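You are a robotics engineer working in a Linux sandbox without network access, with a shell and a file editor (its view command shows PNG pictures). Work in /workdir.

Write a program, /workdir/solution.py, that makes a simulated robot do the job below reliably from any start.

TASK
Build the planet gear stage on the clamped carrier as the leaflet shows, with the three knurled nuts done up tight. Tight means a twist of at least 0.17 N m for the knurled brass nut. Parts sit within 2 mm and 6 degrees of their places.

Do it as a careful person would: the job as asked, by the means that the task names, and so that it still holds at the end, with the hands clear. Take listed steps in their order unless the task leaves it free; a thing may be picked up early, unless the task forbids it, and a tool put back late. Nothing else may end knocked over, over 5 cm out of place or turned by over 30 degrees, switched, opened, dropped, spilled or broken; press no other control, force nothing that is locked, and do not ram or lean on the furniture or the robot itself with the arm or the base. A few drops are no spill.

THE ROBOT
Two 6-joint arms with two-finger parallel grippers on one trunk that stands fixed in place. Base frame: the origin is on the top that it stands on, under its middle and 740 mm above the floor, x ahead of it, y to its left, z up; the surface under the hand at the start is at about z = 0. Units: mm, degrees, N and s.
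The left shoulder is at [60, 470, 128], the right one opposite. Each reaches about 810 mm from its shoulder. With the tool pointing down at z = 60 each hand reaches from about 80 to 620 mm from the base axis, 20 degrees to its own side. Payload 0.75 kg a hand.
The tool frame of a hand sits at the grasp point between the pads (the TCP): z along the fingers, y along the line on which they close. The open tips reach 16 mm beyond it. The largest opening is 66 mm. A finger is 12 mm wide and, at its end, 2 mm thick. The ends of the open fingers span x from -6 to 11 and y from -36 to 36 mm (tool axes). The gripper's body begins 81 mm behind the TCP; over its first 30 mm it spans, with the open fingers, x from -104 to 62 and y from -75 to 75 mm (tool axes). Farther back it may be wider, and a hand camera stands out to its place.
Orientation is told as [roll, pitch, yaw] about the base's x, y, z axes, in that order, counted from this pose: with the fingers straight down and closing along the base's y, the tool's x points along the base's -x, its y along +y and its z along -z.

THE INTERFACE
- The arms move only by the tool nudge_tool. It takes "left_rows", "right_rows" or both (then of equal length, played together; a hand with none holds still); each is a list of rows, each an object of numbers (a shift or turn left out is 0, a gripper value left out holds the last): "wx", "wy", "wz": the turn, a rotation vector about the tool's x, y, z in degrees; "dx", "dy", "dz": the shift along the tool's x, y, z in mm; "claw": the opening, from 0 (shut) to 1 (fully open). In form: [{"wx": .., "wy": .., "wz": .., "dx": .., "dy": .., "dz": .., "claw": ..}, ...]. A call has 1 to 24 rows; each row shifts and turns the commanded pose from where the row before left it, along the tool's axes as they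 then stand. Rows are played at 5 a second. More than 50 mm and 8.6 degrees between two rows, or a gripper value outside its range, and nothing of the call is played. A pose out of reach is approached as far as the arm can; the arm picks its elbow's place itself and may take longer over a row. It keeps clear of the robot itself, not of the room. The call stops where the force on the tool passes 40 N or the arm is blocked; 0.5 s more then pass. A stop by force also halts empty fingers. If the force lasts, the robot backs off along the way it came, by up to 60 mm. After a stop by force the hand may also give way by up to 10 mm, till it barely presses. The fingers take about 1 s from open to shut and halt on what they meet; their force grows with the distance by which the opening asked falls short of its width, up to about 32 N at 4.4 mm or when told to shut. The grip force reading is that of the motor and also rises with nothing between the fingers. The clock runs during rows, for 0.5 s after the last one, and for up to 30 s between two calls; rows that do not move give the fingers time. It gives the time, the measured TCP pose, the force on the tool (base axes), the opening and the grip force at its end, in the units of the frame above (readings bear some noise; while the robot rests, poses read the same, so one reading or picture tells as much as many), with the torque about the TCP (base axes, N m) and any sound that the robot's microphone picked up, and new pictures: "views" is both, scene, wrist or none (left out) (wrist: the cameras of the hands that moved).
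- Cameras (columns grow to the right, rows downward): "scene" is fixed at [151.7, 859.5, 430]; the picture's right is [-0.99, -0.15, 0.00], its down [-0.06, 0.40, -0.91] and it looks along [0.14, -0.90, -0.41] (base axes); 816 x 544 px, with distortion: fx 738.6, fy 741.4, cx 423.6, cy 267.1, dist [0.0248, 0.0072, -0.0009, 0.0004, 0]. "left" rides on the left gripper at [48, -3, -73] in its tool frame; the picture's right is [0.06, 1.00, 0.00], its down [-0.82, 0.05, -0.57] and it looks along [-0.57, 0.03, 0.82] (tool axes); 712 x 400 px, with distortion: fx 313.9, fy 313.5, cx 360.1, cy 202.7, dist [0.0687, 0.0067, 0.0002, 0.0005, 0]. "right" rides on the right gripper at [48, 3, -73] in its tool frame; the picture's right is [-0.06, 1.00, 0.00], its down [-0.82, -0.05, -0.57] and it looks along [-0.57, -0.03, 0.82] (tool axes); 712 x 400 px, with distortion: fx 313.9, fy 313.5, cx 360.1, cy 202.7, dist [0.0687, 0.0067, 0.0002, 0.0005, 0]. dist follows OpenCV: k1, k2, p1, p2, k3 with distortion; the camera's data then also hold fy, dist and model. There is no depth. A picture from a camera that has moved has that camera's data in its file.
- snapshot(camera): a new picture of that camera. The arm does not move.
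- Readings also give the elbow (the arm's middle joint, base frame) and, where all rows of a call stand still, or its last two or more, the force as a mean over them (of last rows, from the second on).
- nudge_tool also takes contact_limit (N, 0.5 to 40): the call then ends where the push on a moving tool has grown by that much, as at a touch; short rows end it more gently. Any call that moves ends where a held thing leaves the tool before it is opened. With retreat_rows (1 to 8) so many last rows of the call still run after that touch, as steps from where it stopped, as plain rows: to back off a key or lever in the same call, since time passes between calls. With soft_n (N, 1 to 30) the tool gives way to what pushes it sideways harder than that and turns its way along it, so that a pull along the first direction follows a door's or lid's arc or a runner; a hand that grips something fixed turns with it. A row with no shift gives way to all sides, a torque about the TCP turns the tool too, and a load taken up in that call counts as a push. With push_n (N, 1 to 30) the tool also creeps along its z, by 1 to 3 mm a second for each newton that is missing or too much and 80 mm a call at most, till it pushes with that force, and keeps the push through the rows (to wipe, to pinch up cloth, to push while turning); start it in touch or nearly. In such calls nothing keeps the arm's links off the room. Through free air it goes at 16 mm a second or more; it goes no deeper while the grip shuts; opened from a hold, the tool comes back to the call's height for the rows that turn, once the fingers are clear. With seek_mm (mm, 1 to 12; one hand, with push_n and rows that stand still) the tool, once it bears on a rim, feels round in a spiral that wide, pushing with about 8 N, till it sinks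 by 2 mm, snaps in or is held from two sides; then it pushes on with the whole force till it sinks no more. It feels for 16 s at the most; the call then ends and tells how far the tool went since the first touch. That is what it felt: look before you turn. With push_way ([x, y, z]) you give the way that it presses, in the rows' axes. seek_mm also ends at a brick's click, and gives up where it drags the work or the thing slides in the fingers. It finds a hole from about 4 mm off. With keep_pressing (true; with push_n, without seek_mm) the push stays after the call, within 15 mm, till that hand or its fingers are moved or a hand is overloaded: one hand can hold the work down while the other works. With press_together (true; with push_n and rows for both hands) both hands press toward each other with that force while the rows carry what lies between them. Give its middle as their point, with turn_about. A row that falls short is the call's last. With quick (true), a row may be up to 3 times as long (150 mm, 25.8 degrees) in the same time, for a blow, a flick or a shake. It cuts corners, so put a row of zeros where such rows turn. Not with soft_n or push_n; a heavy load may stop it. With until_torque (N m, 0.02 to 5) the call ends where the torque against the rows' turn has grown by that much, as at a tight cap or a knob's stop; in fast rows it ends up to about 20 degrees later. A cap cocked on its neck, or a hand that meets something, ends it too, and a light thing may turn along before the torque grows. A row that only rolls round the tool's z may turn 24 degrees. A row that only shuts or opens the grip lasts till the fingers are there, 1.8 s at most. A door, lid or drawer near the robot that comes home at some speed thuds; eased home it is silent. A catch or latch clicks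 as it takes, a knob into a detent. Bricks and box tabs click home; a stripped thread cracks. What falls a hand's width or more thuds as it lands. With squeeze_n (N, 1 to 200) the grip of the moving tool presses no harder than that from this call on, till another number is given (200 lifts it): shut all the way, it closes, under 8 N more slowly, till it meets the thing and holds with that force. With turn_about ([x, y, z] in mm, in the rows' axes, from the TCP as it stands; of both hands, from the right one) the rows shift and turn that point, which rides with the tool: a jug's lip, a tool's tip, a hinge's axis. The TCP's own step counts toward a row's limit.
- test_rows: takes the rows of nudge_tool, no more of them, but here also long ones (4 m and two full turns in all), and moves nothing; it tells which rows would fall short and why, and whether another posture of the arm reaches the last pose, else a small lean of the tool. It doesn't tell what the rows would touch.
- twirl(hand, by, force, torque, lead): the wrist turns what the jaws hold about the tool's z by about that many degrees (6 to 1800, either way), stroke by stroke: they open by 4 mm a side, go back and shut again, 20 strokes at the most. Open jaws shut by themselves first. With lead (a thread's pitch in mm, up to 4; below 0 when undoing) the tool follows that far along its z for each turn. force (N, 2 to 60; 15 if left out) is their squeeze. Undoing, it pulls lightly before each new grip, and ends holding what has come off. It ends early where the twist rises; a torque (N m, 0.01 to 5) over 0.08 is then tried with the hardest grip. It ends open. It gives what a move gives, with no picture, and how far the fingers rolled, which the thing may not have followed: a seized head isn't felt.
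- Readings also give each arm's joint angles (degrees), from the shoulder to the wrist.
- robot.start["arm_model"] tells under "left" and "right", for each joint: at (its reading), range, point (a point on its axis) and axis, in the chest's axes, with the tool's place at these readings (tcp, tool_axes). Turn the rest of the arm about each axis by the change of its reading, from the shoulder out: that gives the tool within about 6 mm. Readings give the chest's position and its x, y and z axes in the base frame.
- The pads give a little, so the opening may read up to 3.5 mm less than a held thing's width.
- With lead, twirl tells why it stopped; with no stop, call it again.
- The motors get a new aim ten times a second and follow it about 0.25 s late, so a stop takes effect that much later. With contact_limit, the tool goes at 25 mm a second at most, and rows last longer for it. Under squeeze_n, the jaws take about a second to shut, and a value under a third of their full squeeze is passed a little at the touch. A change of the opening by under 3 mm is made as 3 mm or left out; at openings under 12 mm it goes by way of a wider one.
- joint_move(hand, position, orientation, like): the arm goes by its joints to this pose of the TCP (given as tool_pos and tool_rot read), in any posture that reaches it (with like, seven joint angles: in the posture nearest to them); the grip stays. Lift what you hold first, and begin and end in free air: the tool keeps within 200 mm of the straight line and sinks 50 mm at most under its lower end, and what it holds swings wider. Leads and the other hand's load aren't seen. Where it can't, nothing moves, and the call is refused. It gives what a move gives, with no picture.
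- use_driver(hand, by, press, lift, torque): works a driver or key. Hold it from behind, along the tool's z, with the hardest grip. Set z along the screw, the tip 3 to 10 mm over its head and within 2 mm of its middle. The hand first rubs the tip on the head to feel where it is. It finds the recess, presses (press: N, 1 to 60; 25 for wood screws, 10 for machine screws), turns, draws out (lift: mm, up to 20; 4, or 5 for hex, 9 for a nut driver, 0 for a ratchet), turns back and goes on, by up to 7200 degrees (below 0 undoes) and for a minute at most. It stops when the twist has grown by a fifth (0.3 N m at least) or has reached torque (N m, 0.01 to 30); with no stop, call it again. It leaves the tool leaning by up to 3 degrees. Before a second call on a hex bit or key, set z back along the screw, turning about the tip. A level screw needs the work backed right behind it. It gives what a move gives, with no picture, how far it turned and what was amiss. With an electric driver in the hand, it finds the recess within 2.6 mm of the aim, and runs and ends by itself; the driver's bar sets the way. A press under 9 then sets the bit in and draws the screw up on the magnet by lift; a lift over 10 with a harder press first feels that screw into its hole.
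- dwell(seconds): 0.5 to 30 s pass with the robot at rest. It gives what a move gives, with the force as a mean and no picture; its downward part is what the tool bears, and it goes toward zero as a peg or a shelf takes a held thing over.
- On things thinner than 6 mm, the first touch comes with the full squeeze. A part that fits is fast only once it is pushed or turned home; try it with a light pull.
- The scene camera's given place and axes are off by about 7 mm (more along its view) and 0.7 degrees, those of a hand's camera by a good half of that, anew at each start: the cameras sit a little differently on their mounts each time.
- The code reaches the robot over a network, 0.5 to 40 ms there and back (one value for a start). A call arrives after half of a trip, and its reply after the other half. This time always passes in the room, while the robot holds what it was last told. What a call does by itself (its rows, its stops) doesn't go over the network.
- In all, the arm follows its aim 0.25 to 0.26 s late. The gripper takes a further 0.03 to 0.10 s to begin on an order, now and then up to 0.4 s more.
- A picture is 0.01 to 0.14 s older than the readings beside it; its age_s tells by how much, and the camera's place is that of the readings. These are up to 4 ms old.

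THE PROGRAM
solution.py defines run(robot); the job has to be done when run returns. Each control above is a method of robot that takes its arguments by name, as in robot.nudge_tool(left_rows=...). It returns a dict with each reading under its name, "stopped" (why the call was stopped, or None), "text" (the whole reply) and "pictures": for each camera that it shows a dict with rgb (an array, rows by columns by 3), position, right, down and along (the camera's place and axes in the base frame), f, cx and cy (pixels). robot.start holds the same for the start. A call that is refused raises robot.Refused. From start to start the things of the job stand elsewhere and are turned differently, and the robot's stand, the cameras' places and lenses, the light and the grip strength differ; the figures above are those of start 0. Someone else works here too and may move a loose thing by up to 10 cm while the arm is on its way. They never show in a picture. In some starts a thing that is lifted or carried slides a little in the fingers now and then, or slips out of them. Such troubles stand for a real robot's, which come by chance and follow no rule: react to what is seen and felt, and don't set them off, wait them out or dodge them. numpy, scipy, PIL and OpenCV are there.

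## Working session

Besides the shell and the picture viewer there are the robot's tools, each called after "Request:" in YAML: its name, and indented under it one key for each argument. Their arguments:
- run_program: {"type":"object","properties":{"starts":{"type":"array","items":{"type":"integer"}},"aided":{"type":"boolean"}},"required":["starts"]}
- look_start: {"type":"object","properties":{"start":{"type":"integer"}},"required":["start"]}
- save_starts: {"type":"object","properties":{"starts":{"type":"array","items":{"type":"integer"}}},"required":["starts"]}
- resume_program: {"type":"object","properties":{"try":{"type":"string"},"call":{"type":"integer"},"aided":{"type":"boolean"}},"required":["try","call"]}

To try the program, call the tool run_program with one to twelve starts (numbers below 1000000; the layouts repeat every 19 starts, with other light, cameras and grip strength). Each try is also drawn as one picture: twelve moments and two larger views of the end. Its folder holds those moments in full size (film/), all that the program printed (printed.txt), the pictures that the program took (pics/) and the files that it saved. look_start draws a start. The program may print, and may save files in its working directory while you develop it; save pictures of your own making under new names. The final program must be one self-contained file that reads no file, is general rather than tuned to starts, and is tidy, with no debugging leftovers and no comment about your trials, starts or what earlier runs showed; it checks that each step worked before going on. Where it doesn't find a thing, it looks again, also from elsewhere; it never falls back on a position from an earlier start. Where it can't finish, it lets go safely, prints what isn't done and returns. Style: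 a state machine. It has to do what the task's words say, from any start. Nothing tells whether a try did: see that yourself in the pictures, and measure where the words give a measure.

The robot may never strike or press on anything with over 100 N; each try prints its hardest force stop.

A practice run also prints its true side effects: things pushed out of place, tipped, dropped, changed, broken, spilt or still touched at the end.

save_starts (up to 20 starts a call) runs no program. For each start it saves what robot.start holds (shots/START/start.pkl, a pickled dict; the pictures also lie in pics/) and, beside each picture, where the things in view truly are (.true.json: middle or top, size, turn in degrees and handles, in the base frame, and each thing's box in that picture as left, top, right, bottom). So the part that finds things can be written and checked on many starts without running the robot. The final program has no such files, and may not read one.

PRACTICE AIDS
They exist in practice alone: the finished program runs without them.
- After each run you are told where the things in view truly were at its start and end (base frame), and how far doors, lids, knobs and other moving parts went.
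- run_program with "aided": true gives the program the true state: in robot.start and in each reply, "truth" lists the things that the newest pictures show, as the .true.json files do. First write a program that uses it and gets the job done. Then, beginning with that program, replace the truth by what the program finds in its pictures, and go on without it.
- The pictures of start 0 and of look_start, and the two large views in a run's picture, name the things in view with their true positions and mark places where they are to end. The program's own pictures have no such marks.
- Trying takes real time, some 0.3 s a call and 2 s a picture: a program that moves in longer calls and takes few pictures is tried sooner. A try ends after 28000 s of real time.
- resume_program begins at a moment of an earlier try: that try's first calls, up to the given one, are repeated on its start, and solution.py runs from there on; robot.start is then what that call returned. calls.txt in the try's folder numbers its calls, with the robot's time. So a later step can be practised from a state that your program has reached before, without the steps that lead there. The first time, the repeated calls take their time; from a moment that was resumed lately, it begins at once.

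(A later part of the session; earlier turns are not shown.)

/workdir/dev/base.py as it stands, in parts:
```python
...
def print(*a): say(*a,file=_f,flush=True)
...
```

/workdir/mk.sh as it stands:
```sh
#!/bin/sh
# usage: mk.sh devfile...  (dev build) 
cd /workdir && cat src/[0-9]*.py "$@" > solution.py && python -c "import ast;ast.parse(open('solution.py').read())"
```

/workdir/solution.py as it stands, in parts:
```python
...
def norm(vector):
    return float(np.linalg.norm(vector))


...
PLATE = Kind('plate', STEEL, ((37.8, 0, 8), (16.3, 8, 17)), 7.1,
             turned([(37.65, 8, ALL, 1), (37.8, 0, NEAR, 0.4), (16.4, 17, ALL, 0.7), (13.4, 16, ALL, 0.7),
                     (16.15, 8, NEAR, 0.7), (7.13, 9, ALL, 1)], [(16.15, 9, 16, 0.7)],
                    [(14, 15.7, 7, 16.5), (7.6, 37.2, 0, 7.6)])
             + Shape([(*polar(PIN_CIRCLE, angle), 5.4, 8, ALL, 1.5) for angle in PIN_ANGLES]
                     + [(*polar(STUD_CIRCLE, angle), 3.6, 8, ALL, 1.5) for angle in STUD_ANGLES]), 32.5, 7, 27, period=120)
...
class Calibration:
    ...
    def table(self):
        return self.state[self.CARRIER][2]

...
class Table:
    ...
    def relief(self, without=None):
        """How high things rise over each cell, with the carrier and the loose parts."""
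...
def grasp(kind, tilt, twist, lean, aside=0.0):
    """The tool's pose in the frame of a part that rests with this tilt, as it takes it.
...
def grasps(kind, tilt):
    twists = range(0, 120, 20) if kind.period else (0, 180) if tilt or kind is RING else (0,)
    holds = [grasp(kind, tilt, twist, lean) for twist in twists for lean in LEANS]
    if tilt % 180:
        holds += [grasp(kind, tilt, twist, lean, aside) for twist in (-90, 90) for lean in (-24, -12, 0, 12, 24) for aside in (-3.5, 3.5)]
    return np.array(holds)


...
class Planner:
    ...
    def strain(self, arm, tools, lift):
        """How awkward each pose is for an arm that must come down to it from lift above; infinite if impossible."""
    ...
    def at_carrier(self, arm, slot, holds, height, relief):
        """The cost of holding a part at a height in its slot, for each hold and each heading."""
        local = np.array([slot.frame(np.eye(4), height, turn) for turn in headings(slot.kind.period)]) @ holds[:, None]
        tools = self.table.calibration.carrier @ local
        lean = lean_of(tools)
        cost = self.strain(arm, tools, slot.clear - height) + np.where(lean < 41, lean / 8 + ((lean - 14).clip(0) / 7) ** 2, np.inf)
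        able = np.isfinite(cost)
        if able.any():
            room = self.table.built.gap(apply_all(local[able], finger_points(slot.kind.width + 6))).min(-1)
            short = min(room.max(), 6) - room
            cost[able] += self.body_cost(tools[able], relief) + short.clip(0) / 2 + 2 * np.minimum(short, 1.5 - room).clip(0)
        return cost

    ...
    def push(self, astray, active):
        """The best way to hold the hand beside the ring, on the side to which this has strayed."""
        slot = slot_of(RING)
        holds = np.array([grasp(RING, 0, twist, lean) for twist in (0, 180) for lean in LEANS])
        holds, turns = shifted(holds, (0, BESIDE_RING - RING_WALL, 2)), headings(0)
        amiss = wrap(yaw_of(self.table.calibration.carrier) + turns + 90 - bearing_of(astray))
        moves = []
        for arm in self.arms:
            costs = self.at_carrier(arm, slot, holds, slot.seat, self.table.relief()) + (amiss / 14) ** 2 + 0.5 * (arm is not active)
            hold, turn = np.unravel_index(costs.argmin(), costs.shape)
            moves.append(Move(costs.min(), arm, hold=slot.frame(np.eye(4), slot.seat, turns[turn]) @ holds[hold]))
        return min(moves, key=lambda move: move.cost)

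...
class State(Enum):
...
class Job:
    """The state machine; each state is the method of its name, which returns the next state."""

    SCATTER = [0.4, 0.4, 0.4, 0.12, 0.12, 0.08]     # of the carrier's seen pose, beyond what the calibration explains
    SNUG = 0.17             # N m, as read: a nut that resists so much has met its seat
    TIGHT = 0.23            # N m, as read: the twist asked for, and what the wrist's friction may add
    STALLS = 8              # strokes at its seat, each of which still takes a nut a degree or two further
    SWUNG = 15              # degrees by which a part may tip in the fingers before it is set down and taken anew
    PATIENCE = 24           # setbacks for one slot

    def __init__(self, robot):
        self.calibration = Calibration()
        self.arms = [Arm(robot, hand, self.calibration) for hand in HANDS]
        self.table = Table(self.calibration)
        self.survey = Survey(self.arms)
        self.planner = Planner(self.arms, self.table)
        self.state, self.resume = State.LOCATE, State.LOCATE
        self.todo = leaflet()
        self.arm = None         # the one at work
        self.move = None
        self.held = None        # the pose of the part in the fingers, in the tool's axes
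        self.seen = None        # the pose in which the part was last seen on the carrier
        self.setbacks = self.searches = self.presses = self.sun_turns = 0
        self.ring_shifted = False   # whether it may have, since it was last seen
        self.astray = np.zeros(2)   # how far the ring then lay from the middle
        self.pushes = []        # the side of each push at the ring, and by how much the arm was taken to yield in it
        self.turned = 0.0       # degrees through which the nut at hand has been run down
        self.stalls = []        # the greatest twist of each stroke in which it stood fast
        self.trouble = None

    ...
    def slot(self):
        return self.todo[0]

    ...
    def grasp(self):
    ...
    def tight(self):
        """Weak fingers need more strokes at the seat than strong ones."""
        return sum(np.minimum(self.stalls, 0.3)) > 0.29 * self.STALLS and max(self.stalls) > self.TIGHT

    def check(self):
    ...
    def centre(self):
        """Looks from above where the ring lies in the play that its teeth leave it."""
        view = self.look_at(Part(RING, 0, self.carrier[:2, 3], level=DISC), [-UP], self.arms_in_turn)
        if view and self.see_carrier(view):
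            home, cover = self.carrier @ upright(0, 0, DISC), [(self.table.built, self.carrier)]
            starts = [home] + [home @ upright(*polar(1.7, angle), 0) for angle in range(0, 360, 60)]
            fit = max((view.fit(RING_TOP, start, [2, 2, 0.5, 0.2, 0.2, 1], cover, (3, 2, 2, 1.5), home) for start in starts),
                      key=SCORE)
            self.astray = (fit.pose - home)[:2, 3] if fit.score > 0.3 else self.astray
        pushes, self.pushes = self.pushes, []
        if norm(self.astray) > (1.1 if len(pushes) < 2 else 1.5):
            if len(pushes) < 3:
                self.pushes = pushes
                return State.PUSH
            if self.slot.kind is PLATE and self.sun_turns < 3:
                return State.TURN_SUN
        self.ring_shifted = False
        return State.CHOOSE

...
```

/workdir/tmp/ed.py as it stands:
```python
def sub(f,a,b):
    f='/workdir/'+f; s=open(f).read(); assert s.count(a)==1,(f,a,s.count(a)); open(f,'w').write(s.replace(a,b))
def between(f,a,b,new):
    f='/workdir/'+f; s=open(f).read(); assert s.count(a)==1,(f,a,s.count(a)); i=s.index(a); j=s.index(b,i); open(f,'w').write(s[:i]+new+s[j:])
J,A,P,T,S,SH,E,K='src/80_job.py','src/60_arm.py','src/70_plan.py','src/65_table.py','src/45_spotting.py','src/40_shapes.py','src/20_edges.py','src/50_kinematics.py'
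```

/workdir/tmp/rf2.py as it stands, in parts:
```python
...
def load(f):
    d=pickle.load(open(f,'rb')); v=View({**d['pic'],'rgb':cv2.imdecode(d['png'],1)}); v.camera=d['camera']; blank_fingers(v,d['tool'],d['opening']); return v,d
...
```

```bash
cd /workdir/tmp && cat > e13.py <<'E'
from ed import *
sub(P,"""        holds += [grasp(kind, tilt, twist, lean, aside) for twist in (-90, 90) for lean in (-24, -12, 0, 12, 24) for aside in (-3.5, 3.5)]
""","""        holds += [grasp(kind, tilt, twist, lean, aside)
                  for twist in (-90, 90) for lean in (-24, -12, 0, 12, 24) for aside in (-3.5, 3.5)]
""")
sub(P,"""        cost = self.strain(arm, tools, slot.clear - height) + np.where(lean < 41, lean / 8 + ((lean - 14).clip(0) / 7) ** 2, np.inf)
""","""        cost = np.where(lean < 41, lean / 8 + ((lean - 14).clip(0) / 7) ** 2, np.inf)
        cost += self.strain(arm, tools, slot.clear - height)
""")
sub(P,"""            costs = self.at_carrier(arm, slot, holds, slot.seat, self.table.relief()) + (amiss / 14) ** 2 + 0.5 * (arm is not active)
""","""            costs = self.at_carrier(arm, slot, holds, slot.seat, self.table.relief())
            costs += (amiss / 14) ** 2 + 0.5 * (arm is not active)
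""")
sub(J,"""        pushes, self.pushes = self.pushes, []
        if norm(self.astray) > (1.1 if len(pushes) < 2 else 1.5):
            if len(pushes) < 3:
                self.pushes = pushes
                return State.PUSH
            if self.slot.kind is PLATE and self.sun_turns < 3:
                return State.TURN_SUN
        self.ring_shifted = False
""","""        amiss = norm(self.astray) > (1.1 if len(self.pushes) < 2 else 1.5)
        if amiss and len(self.pushes) < 3:
            return State.PUSH
        self.pushes = []
        if amiss and self.slot.kind is PLATE and self.sun_turns < 3:
            return State.TURN_SUN
        self.ring_shifted = False
""")
sub(J,"""        self.ring_shifted = False   # whether it may have, since it was last seen
        self.astray = np.zeros(2)   # how far the ring then lay from the middle
        self.pushes = []        # the side of each push at the ring, and by how much the arm was taken to yield in it
""","""        self.astray = np.zeros(2)   # how far the ring lay from the middle when it was last seen
        self.ring_shifted = False   # whether it may have shifted since
        self.pushes = []        # the side of each push at the ring, and by how much the arm was taken to yield in it
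""")
sub(J,'''        """Weak fingers need more strokes at the seat than strong ones."""
        return sum(np.minimum(self.stalls, 0.3)) > 0.29 * self.STALLS and max(self.stalls) > self.TIGHT
''','''        """Weak fingers need more strokes at the seat than strong ones."""
        return sum(np.minimum(np.divide(self.stalls, self.STRONG), 1)) >= self.STALLS and max(self.stalls) > self.TIGHT
''')
sub(J,"""    STALLS = 8              # strokes""","""    STRONG = 0.28           # N m, as read: what strong fingers give before they ride over the knurl
    STALLS = 8              # strokes""")
E
python e13.py && cd .. && ./mk.sh && python - <<'E'
import solution as s, numpy as np
class F(s.Job):
    def __init__(j): pass
j=F()
for st in ([],[.3]*7,[.3]*8,[.27,.3,.3,.35,.3,.3,.3,.3],[.23]*9,[.235]*10,[.21]*11+[.24],[.2]*15): j.stalls=st; print(len(st),j.tight)
E
cp -r src old/src_v8; cat > tmp/mem.sh <<'E'
for i in $(seq 1 130); do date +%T; free -m | sed -n 2p; ps -eo rss,pcpu,cmd --sort=-rss | head -6 | cut -c1-120; sleep 30; done
E
nohup bash tmp/mem.sh > tmp/mem.txt 2>&1 &
```

```text
0 False
7 False
8 True
8 False
9 False
10 True
12 True
15 False
```

Request:
run_program:
  starts: [210,211,212,213]

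```text
start 210: the program ran to its end; ended at 1814 s after 916 calls; force stops 1, the hardest at 42 N; side effects: none; picture: runs/038_start210/film.png
truly, at the start (base frame, mm): planet pin middle [113.0, 78.0, 20.0], turned -142.0 degrees; flanged bronze bush middle [164.0, 87.0, 10.0], turned -128.0 degrees; planet gear middle [42.0, 287.0, 8.0], turned 15.0 degrees; planet pin middle [62.0, 55.0, 20.0], turned -149.0 degrees; flanged bronze bush middle [99.0, 135.0, 10.0], turned 175.0 degrees; planet gear middle [246.0, 51.0, 8.0], turned -39.0 degrees; planet pin middle [280.0, 139.0, 20.0], turned 124.0 degrees; flanged bronze bush middle [345.0, 133.0, 10.0], turned 12.0 degrees; planet gear middle [79.0, 223.0, 8.0], turned -95.0 degrees; toothed ring gear middle [21.0, -291.0, 9.0], turned -152.0 degrees; sun gear shaft middle [57.0, -175.0, 27.0], turned -80.0 degrees; carrier top plate middle [274.0, -462.0, 9.0], turned -171.0 degrees; sun shaft bearing middle [132.0, -278.0, 4.0], turned -106.0 degrees; knurled brass nut middle [263.0, -174.0, 11.0], turned -86.0 degrees; knurled brass nut middle [197.0, -324.0, 11.0], turned -21.0 degrees; knurled brass nut middle [185.0, -163.0, 11.0], turned 5.0 degrees
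truly, at the end (base frame, mm): planet pin middle [121.0, -2.0, 32.0], turned -128.0 degrees; flanged bronze bush middle [121.0, -2.0, 34.0], turned -131.0 degrees; planet gear middle [121.0, -49.0, 34.0], turned 13.0 degrees; planet pin middle [121.0, -49.0, 32.0], turned -146.0 degrees; flanged bronze bush middle [121.0, -49.0, 34.0], turned 172.0 degrees; planet gear middle [162.0, -25.0, 34.0], turned 12.0 degrees; planet pin middle [162.0, -25.0, 32.0], turned 101.0 degrees; flanged bronze bush middle [162.0, -25.0, 34.0], turned -68.0 degrees; planet gear middle [122.0, -2.0, 34.0], turned -82.0 degrees; toothed ring gear middle [134.0, -25.0, 33.0], turned -171.0 degrees; sun gear shaft middle [135.0, -25.0, 41.0], turned -47.0 degrees; carrier top plate middle [135.0, -26.0, 52.0], turned 150.0 degrees; sun shaft bearing middle [135.0, -25.0, 58.0], turned -162.0 degrees; knurled brass nut middle [150.0, -50.0, 63.0], turned 108.0 degrees; knurled brass nut middle [106.0, -25.0, 63.0], turned -108.0 degrees; knurled brass nut middle [150.0, 0.0, 63.0], turned -18.0 degrees
The stage is built and the three nuts are tight.

start 211: the program ran to its end; ended at 1639 s after 734 calls; force stops 0; side effects: none; picture: runs/038_start211/film.png
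truly, at the start (base frame, mm): planet pin middle [165.0, -21.0, 20.0], turned 149.0 degrees; flanged bronze bush middle [-41.0, 176.0, 10.0], turned -106.0 degrees; planet gear middle [330.0, -45.0, 8.0], turned 22.0 degrees; planet pin middle [248.0, 136.0, 20.0], turned -141.0 degrees; flanged bronze bush middle [97.0, 5.0, 10.0], turned 170.0 degrees; planet gear middle [371.0, 105.0, 8.0], turned -149.0 degrees; planet pin middle [398.0, 242.0, 20.0], turned 141.0 degrees; flanged bronze bush middle [134.0, 246.0, 10.0], turned -23.0 degrees; planet gear middle [46.0, 140.0, 8.0], turned 93.0 degrees; toothed ring gear middle [78.0, -265.0, 9.0], turned -42.0 degrees; carrier top plate middle [457.0, -315.0, 9.0], turned 145.0 degrees; sun shaft bearing middle [392.0, -76.0, 4.0], turned 46.0 degrees; knurled brass nut middle [275.0, -167.0, 11.0], turned -97.0 degrees; knurled brass nut middle [348.0, -171.0, 11.0], turned -21.0 degrees; knurled brass nut middle [260.0, -212.0, 11.0], turned -38.0 degrees; leaflet middle [547.0, -24.0, 133.0], turned -89.0 degrees
truly, at the end (base frame, mm): planet pin middle [221.0, -48.0, 32.0], turned -90.0 degrees; flanged bronze bush middle [221.0, -48.0, 34.0], turned 9.0 degrees; planet gear middle [222.0, -1.0, 34.0], turned 8.0 degrees; planet pin middle [222.0, -2.0, 32.0], turned -169.0 degrees; flanged bronze bush middle [222.0, -1.0, 34.0], turned -163.0 degrees; planet gear middle [262.0, -24.0, 34.0], turned -77.0 degrees; flanged bronze bush middle [262.0, -25.0, 34.0], turned -88.0 degrees; planet gear middle [221.0, -48.0, 34.0], turned 59.0 degrees; toothed ring gear middle [235.0, -26.0, 33.0], turned -71.0 degrees; sun gear shaft middle [235.0, -25.0, 41.0], turned 43.0 degrees; carrier top plate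 middle [235.0, -25.0, 52.0], turned -90.0 degrees; sun shaft bearing middle [235.0, -25.0, 58.0], turned -144.0 degrees; knurled brass nut middle [249.0, -50.0, 63.0], turned -128.0 degrees; knurled brass nut middle [250.0, 0.0, 63.0], turned -50.0 degrees; knurled brass nut middle [206.0, -25.0, 63.0], turned -85.0 degrees; masking tape middle [555.0, -495.0, 13.0], turned -80.0 degrees
The stage is built and the three nuts are tight.

start 212: the program ran to its end; ended at 1517 s after 702 calls; force stops 0; side effects: none; picture: runs/038_start212/film.png
truly, at the start (base frame, mm): planet pin middle [367.0, 71.0, 20.0], turned -46.0 degrees; flanged bronze bush middle [147.0, 100.0, 10.0], turned -127.0 degrees; planet gear middle [515.0, -103.0, 8.0], turned -63.0 degrees; planet pin middle [455.0, -56.0, 20.0], turned 33.0 degrees; flanged bronze bush middle [526.0, -8.0, 10.0], turned -39.0 degrees; planet gear middle [279.0, -3.0, 8.0], turned -88.0 degrees; planet pin middle [433.0, 234.0, 20.0], turned 1.0 degrees; flanged bronze bush middle [92.0, 138.0, 10.0], turned 148.0 degrees; planet gear middle [222.0, 27.0, 8.0], turned 112.0 degrees; toothed ring gear middle [89.0, -236.0, 9.0], turned -39.0 degrees; sun gear shaft middle [460.0, -227.0, 27.0], turned -82.0 degrees; carrier top plate middle [232.0, -557.0, 9.0], turned 34.0 degrees; sun shaft bearing middle [355.0, -280.0, 4.0], turned 140.0 degrees; knurled brass nut middle [231.0, -235.0, 11.0], turned 115.0 degrees; knurled brass nut middle [357.0, -498.0, 11.0], turned -180.0 degrees; knurled brass nut middle [425.0, -278.0, 11.0], turned 48.0 degrees
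truly, at the end (base frame, mm): planet pin middle [321.0, -102.0, 32.0], turned -84.0 degrees; flanged bronze bush middle [362.0, -125.0, 34.0], turned 168.0 degrees; planet gear middle [321.0, -148.0, 34.0], turned 109.0 degrees; planet pin middle [362.0, -125.0, 32.0], turned 14.0 degrees; planet pin middle [321.0, -149.0, 32.0], turned -45.0 degrees; flanged bronze bush middle [322.0, -102.0, 34.0], turned -124.0 degrees; planet gear middle [322.0, -102.0, 34.0], turned 109.0 degrees; toothed ring gear middle [335.0, -124.0, 33.0], turned -69.0 degrees; sun gear shaft middle [335.0, -125.0, 41.0], turned -170.0 degrees; carrier top plate middle [335.0, -125.0, 52.0], turned 150.0 degrees; sun shaft bearing middle [335.0, -125.0, 58.0], turned 139.0 degrees; knurled brass nut middle [349.0, -150.0, 63.0], turned 77.0 degrees; knurled brass nut middle [306.0, -125.0, 63.0], turned 141.0 degrees; knurled brass nut middle [349.0, -100.0, 63.0], turned 15.0 degrees
The stage is built and the three nuts are tight.

start 213: the program ran to its end; ended at 1697 s after 782 calls; force stops 0; side effects: none; picture: runs/038_start213/film.png
truly, at the start (base frame, mm): flanged bronze bush middle [460.0, 276.0, 10.0], turned -70.0 degrees; planet gear middle [316.0, 136.0, 8.0], turned -87.0 degrees; planet pin middle [420.0, 7.0, 20.0], turned 86.0 degrees; flanged bronze bush middle [309.0, 196.0, 10.0], turned -126.0 degrees; planet gear middle [477.0, 59.0, 8.0], turned -76.0 degrees; planet pin middle [525.0, 171.0, 20.0], turned -136.0 degrees; flanged bronze bush middle [339.0, 255.0, 10.0], turned -24.0 degrees; planet gear middle [252.0, 330.0, 8.0], turned 16.0 degrees; toothed ring gear middle [283.0, -202.0, 9.0], turned -91.0 degrees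; sun gear shaft middle [421.0, -162.0, 27.0], turned 124.0 degrees; carrier top plate middle [223.0, -435.0, 9.0], turned 96.0 degrees; sun shaft bearing middle [568.0, -326.0, 4.0], turned 23.0 degrees; knurled brass nut middle [233.0, -288.0, 11.0], turned 126.0 degrees; knurled brass nut middle [494.0, -41.0, 11.0], turned -103.0 degrees; knurled brass nut middle [338.0, -308.0, 11.0], turned 20.0 degrees; leaflet middle [636.0, -68.0, 133.0], turned -92.0 degrees
truly, at the end (base frame, mm): flanged bronze bush middle [322.0, -49.0, 34.0], turned -121.0 degrees; planet gear middle [362.0, -26.0, 34.0], turned -175.0 degrees; planet pin middle [362.0, -25.0, 32.0], turned 79.0 degrees; flanged bronze bush middle [362.0, -25.0, 34.0], turned 158.0 degrees; planet gear middle [322.0, -49.0, 34.0], turned -94.0 degrees; planet pin middle [322.0, -49.0, 32.0], turned -105.0 degrees; planet gear middle [322.0, -1.0, 34.0], turned 66.0 degrees; toothed ring gear middle [334.0, -24.0, 33.0], turned -35.0 degrees; sun gear shaft middle [335.0, -25.0, 41.0], turned 93.0 degrees; carrier top plate middle [335.0, -25.0, 52.0], turned 150.0 degrees; sun shaft bearing middle [335.0, -25.0, 58.0], turned 65.0 degrees; knurled brass nut middle [306.0, -25.0, 63.0], turned 104.0 degrees; knurled brass nut middle [349.0, -50.0, 63.0], turned 159.0 degrees; knurled brass nut middle [349.0, 0.0, 63.0], turned 2.0 degrees; safety goggles middle [655.0, 425.0, 37.0], turned -105.0 degrees
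The stage is built and the three nuts are tight.
```

View /workdir/runs/038_start210/film.png

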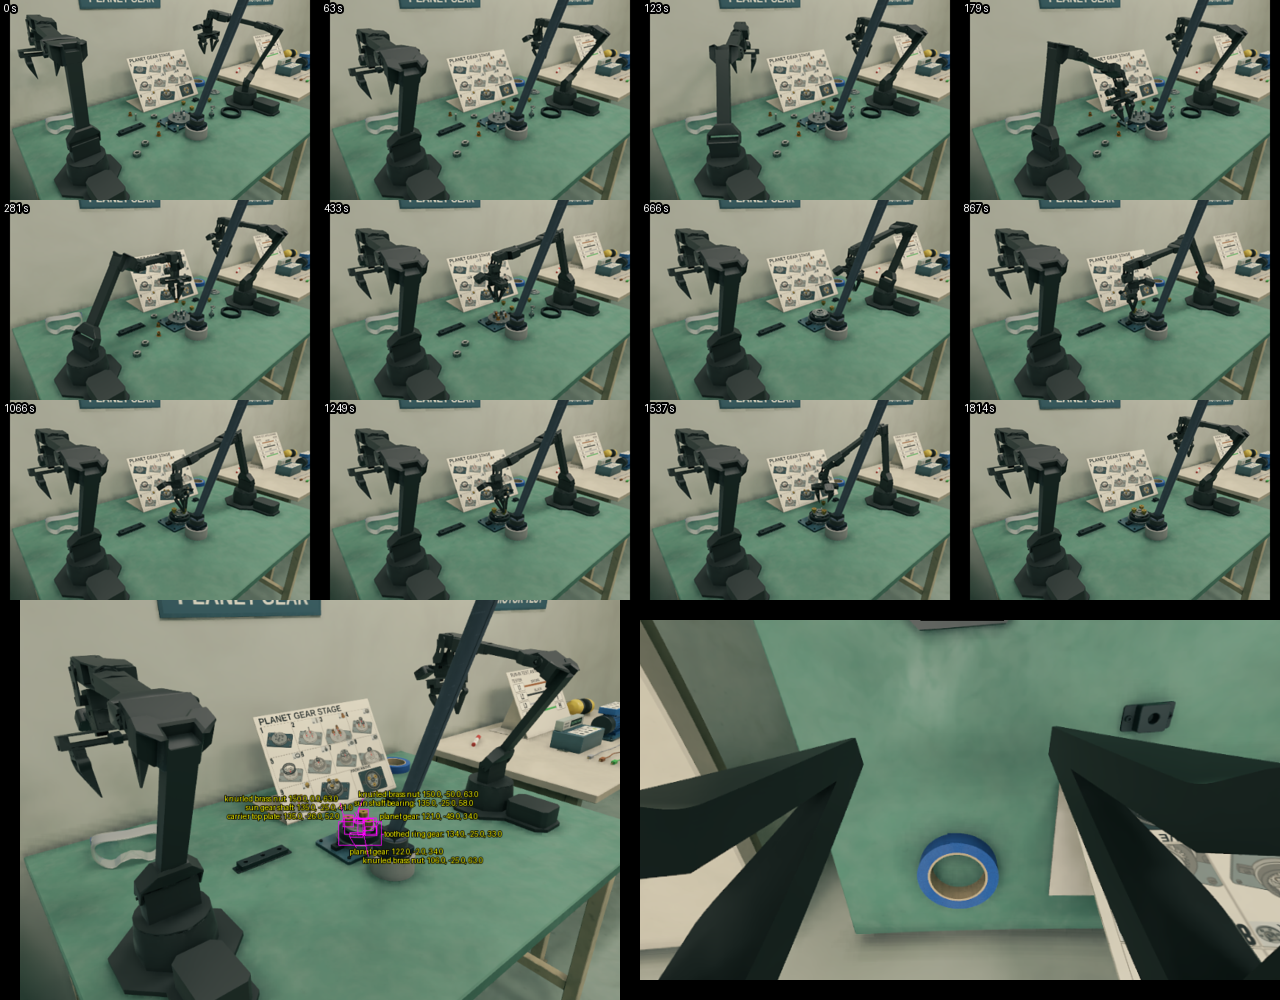

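```bash
cd /workdir; grep -A7 "04:4[05]" tmp/mem.txt | head -30; for s in 210 211 212 213; do echo $s; grep -v "nudge_tool$\|snapshot$" runs/038_start$s/calls.txt | head -20; done; ls runs/038_start210/film
```

```text
04:40:19
Mem:            3984         743        2986          13         513        3241
  RSS %CPU CMD
18520  0.4 /process_api --firecracker-init --addr 0.0.0.0:2024 --max-ws-buffer-size 32768 --block-local-connections --lo
04:40:49
Mem:            3984         766        2970          13         508        3218
  RSS %CPU CMD
19016  0.4 /process_api --firecracker-init --addr 0.0.0.0:2024 --max-ws-buffer-size 32768 --block-local-connections --lo
--
04:45:20
Mem:            3984         776        2997          13         470        3208
  RSS %CPU CMD
19016  0.4 /process_api --firecracker-init --addr 0.0.0.0:2024 --max-ws-buffer-size 32768 --block-local-connections --lo
04:45:50
Mem:            3984         761        3012          13         471        3223
  RSS %CPU CMD
210
1 2.1 s joint_move
3 4.8 s joint_move
29 128.0 s joint_move
211
1 2.1 s joint_move
3 6.4 s joint_move
212
1 2.2 s joint_move
3 6.6 s joint_move
213
1 2.2 s joint_move
3 6.4 s joint_move
00_0s.png
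01_63s.png
02_123s.png
03_179s.png
04_281s.png
05_433s.png
06_666s.png
07_867s.png
08_1066s.png
09_1249s.png
10_1537s.png
11_1814s.png
```

```bash
cd /workdir && sed -n 22,36p runs/038_start210/calls.txt; ls runs/038_start210/pics | sed -n 1,70p | grep png | tr '\n' ' '; python - <<'E'
import json,glob,numpy as np
for f in sorted(glob.glob('runs/038_start210/pics/0[23]*.json'))[:16]:
    d=json.load(open(f)); print(f[-16:],np.round(d['position']),np.round(d['along'],2))
E
sed -n '/^class Survey/,$p' src/65_table.py; sed -n 140,175p src/65_table.py
```

```text
22 97.2 s nudge_tool
23 105.4 s nudge_tool
24 108.2 s nudge_tool
25 113.1 s nudge_tool
26 116.9 s nudge_tool
27 123.3 s nudge_tool
28 127.2 s nudge_tool
29 128.0 s joint_move
30 131.4 s nudge_tool
31 137.2 s nudge_tool
32 140.8 s nudge_tool
33 143.5 s nudge_tool
34 144.7 s nudge_tool
35 146.9 s nudge_tool
36 150.3 s nudge_tool
000_left.png 000_right.png 000_scene.png 004_right.png 006_right.png 007_right.png 011_left.png 012_left.png 014_left.png 015_left.png 017_left.png 018_left.png 020_left.png 023_right.png 025_right.png 027_right.png 029_right.png 031_right.png 032_right.png 034_right.png 038_left.png 039_left.png 041_left.png 042_left.png 044_left.png 046_left.png 048_left.png 049_left.png 051_left.png 053_left.png 054_left.png 056_left.png 057_left.png 058_left.png 061_left.png cs/020_left.json [286. 138. 331.] [ 0.27 -0.29 -0.92]
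s/023_right.json [ 192. -439.  330.] [ 0.37  0.11 -0.92]
s/025_right.json [ 284. -425.  333.] [ 0.37  0.11 -0.92]
s/027_right.json [ 163. -429.  322.] [-0.26  0.39 -0.89]
s/029_right.json [ 391. -242.  332.] [ 0.29  0.26 -0.92]
s/031_right.json [ 371. -413.  336.] [ 0.38  0.11 -0.92]
s/032_right.json [ 133. -552.  323.] [ 0.28  0.38 -0.88]
s/034_right.json [268. -68. 327.] [-0.36  0.28 -0.89]
cs/038_left.json [417. 338. 331.] [ 0.14  0.37 -0.92]
cs/039_left.json [149. 384. 329.] [ 0.15  0.36 -0.92]
class Survey:
    """Keeps track of where a thing may lie unseen, and picks the views that show most of that."""

    def __init__(self, arms):
        self.spots = np.array([(x, y, 10.0) for x in range(-60, 701, 20) for y in range(-600, 601, 20)])
        apart = np.min([np.linalg.norm(self.spots[:, :2] - arm.chain.shoulder[:2], axis=1) for arm in arms], 0)
        self.area = (apart > 120) & (apart < 700) & (np.linalg.norm(self.spots, axis=1) > 90)
        self.doubt = np.zeros(len(self.spots))
        self.outlooks = [entry for arm in arms for entry in self.outlooks_of(arm)]

    def outlooks_of(self, arm):
        view = arm.view()
        room = cv2.distanceTransform(np.pad(view.free, 1).astype(np.uint8), cv2.DIST_L2, 3)
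        for tool in [outlook(arm, azimuth, radius, roll) for azimuth in (-15, 10, 35, 55, 72)
                     for radius in (130, 220, 310, 400, 480) for roll in (-70, 0, 70)]:
            if arm.margins(tool).min() > 2:
                view.camera = tool @ arm.mount
                u, v = np.clip(np.round(view.project(self.spots)) + 1, 0, np.array(room.shape[::-1]) - 1).astype(int).T
                distance = np.linalg.norm(self.spots - view.eye, axis=1)
                margin = room[v, u] * distance / view.focal[0]
                yield arm, tool, 0.9 * np.clip(margin / 40, 0, 1) * np.clip((620 - distance) / 170, 0, 1)

    def suspect(self, everywhere, near=None, spread=70.0):
        self.doubt = everywhere * self.area
        if near is not None:
            self.doubt = self.doubt + 30 * np.exp(-(np.linalg.norm(self.spots[:, :2] - near[:2], axis=1) / spread) ** 2 / 2)

    @property
    def done(self):
        return self.doubt[self.area].mean() < 0.05

    def next_view(self, active):
        """The arm and the pose that show most for the time that it takes to get there."""
        def worth(entry):
            arm, tool, shows = entry
            step = step_between(arm.tool, tool)
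            return shows @ self.doubt / (3 + max(norm(step[:3]) / 150, norm(step[3:]) / 35) + 10 * (arm is not active))

        arm, tool, shows = max(self.outlooks, key=worth)
        self.doubt = self.doubt * (1 - shows)
        return arm, tool


def locate_carrier(view):
    """The carrier's rough pose, from its blue base plate, or None."""
    tint = view.tint
    blue = (tint[..., 1] > 0.2) & (tint[..., 1] - tint[..., 0] > 0.38) & (tint[..., 2] > -1.5) & view.free
    blue = cv2.morphologyEx(blue.astype(np.uint8), cv2.MORPH_OPEN, np.ones((3, 3)))
    count, labels, stats, _ = cv2.connectedComponentsWithStats(grown(blue, 12).astype(np.uint8))
    for label in 1 + np.argsort(-stats[1:, cv2.CC_STAT_AREA])[:3]:
        pixels = np.argwhere((labels == label) & (blue > 0))[::4, ::-1]
        if len(pixels) < 50:
            break
        middle, size, angle = cv2.minAreaRect(view.on_level(pixels, 10)[:, :2].astype(np.float32))
        yaw = wrap(angle + 90 * (size[0] > size[1]), 180)
        fit = max((view.find(CARRIER, upright(*middle, 0, turn), np.diag(np.square([12.0, 12, 8, 3, 3, 4])))
                   for turn in (0, yaw, yaw + 180)), key=SCORE)
        if fit.score > 0.35:
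            return fit.pose
    return None


        for cells, height in stamps:
            heights[cells] = np.maximum(heights[cells], height)
        return heights

    def gap(self, points, without):
        """How near each point comes to the carrier, to a part that is sure to stand there, or to another thing's core."""
        local = apply(inverse(self.calibration.carrier), points + self.calibration.table * UP)
        base = (np.concatenate([abs(local[..., :2]), local[..., 2:]], -1) - (*BASE, BASE_TOP)).max(-1)
        parts = Shape(tubes=[(*part.place, part.kind.bore, *cylinder) for part in self.parts
                             for cylinder in part.kind.profile if part.sure and not overlap(part, without)])
        core = self.under(cv2.erode(self.heights, np.ones((3, 3))), points) > np.maximum(points[..., 2], 0)
        return np.min([base, self.built.gap(local), parts.gap(points), np.where(core, 1.0, np.inf)], 0)

    def under(self, relief, points):
        index = np.clip(np.round((points[..., :2] - self.CORNER) / self.CELL).astype(int), 0, np.array(self.SIZE) - 1)
        return relief[index[..., 0], index[..., 1]]

    def widened(self, relief, by):
        size = 2 * round(by / self.CELL) + 1
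        return cv2.dilate(relief, cv2.getStructuringElement(cv2.MORPH_ELLIPSE, (size, size)))

    def crowding(self, relief, points):
        """How badly each set of points runs into things or comes near them."""
        cost = 0.0
        for heights, weight in ((relief, 3.0), (self.widened(relief, 16), 0.7)):
            depth = np.clip((self.under(heights, points) - points[..., 2]) / 8, 0, 1)
            cost = cost + weight * (depth.max(-1) + 8 * depth.mean(-1))
        return cost


def outlook(arm, azimuth, radius, roll):
    """A pose from which the hand's camera looks over the table; azimuth counts towards the other arm."""
    azimuth *= -np.sign(arm.chain.shoulder[1])
    turn = rot([0, 0, azimuth + roll]) @ TOOL_DOWN @ rot([0, 12, 0])
    return pose(turn, np.r_[arm.chain.shoulder[:2] + polar(radius, azimuth), 440] + HAND_LENGTH * turn[:, 2])
```

View /workdir/runs/038_start210/film/02_123s.png

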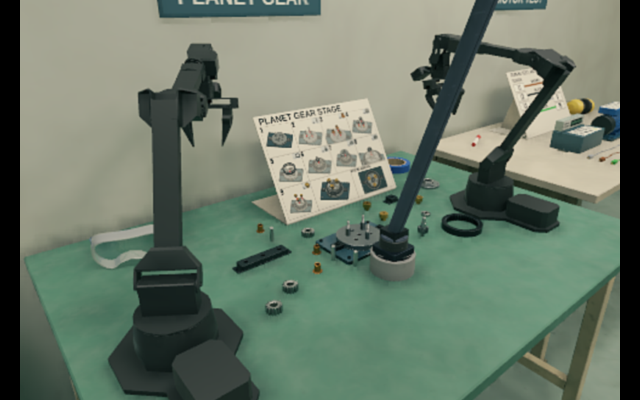

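```bash
cd /workdir; ls; wc -l solution.py; md5sum solution.py; free -m; ls runs | tail -8
```

```text
dev
mk.sh
old
pics
runs
shots
solution.py
src
start0
tmp
2511 solution.py
5f96f49fed3b31c81db2b1f3e49cf2ed  solution.py
               total        used        free      shared  buff/cache   available
Mem:            3984         356        3584          13         303        3628
Swap:              0           0           0
034_start168
035_start168
036_start168
037_start168
038_start210
038_start211
038_start212
038_start213
```

```bash
cd /workdir; ls runs/038_start211 runs/038_start211/film; cat runs/038_start21*/printed.txt; sed -n 1,40p runs/038_start210/calls.txt | cut -c1-260
```

```text
runs/038_start211:
calls.txt
film
film.png
pics
printed.txt
solution.py

runs/038_start211/film:
00_0s.png
01_46s.png
02_112s.png
03_173s.png
04_276s.png
05_389s.png
06_592s.png
07_822s.png
08_1013s.png
09_1184s.png
10_1458s.png
11_1639s.png
The stage is built and the three nuts are tight.
The stage is built and the three nuts are tight.
The stage is built and the three nuts are tight.
The stage is built and the three nuts are tight.
1 2.1 s joint_move
2 3.9 s nudge_tool
3 4.8 s joint_move
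4 8.0 s nudge_tool
5 11.7 s nudge_tool
6 16.1 s nudge_tool
7 22.0 s nudge_tool
8 25.4 s nudge_tool
9 30.2 s nudge_tool
10 34.7 s nudge_tool
11 40.6 s nudge_tool
12 45.4 s nudge_tool
13 50.0 s nudge_tool
14 55.9 s nudge_tool
15 60.7 s nudge_tool
16 62.9 s nudge_tool
17 68.5 s nudge_tool
18 76.3 s nudge_tool
19 81.4 s nudge_tool
20 86.2 s nudge_tool
21 89.9 s nudge_tool
22 97.2 s nudge_tool
23 105.4 s nudge_tool
24 108.2 s nudge_tool
25 113.1 s nudge_tool
26 116.9 s nudge_tool
27 123.3 s nudge_tool
28 127.2 s nudge_tool
29 128.0 s joint_move
30 131.4 s nudge_tool
31 137.2 s nudge_tool
32 140.8 s nudge_tool
33 143.5 s nudge_tool
34 144.7 s nudge_tool
35 146.9 s nudge_tool
36 150.3 s nudge_tool
37 152.1 s nudge_tool
38 154.9 s nudge_tool
39 156.9 s nudge_tool
40 158.3 s nudge_tool
```

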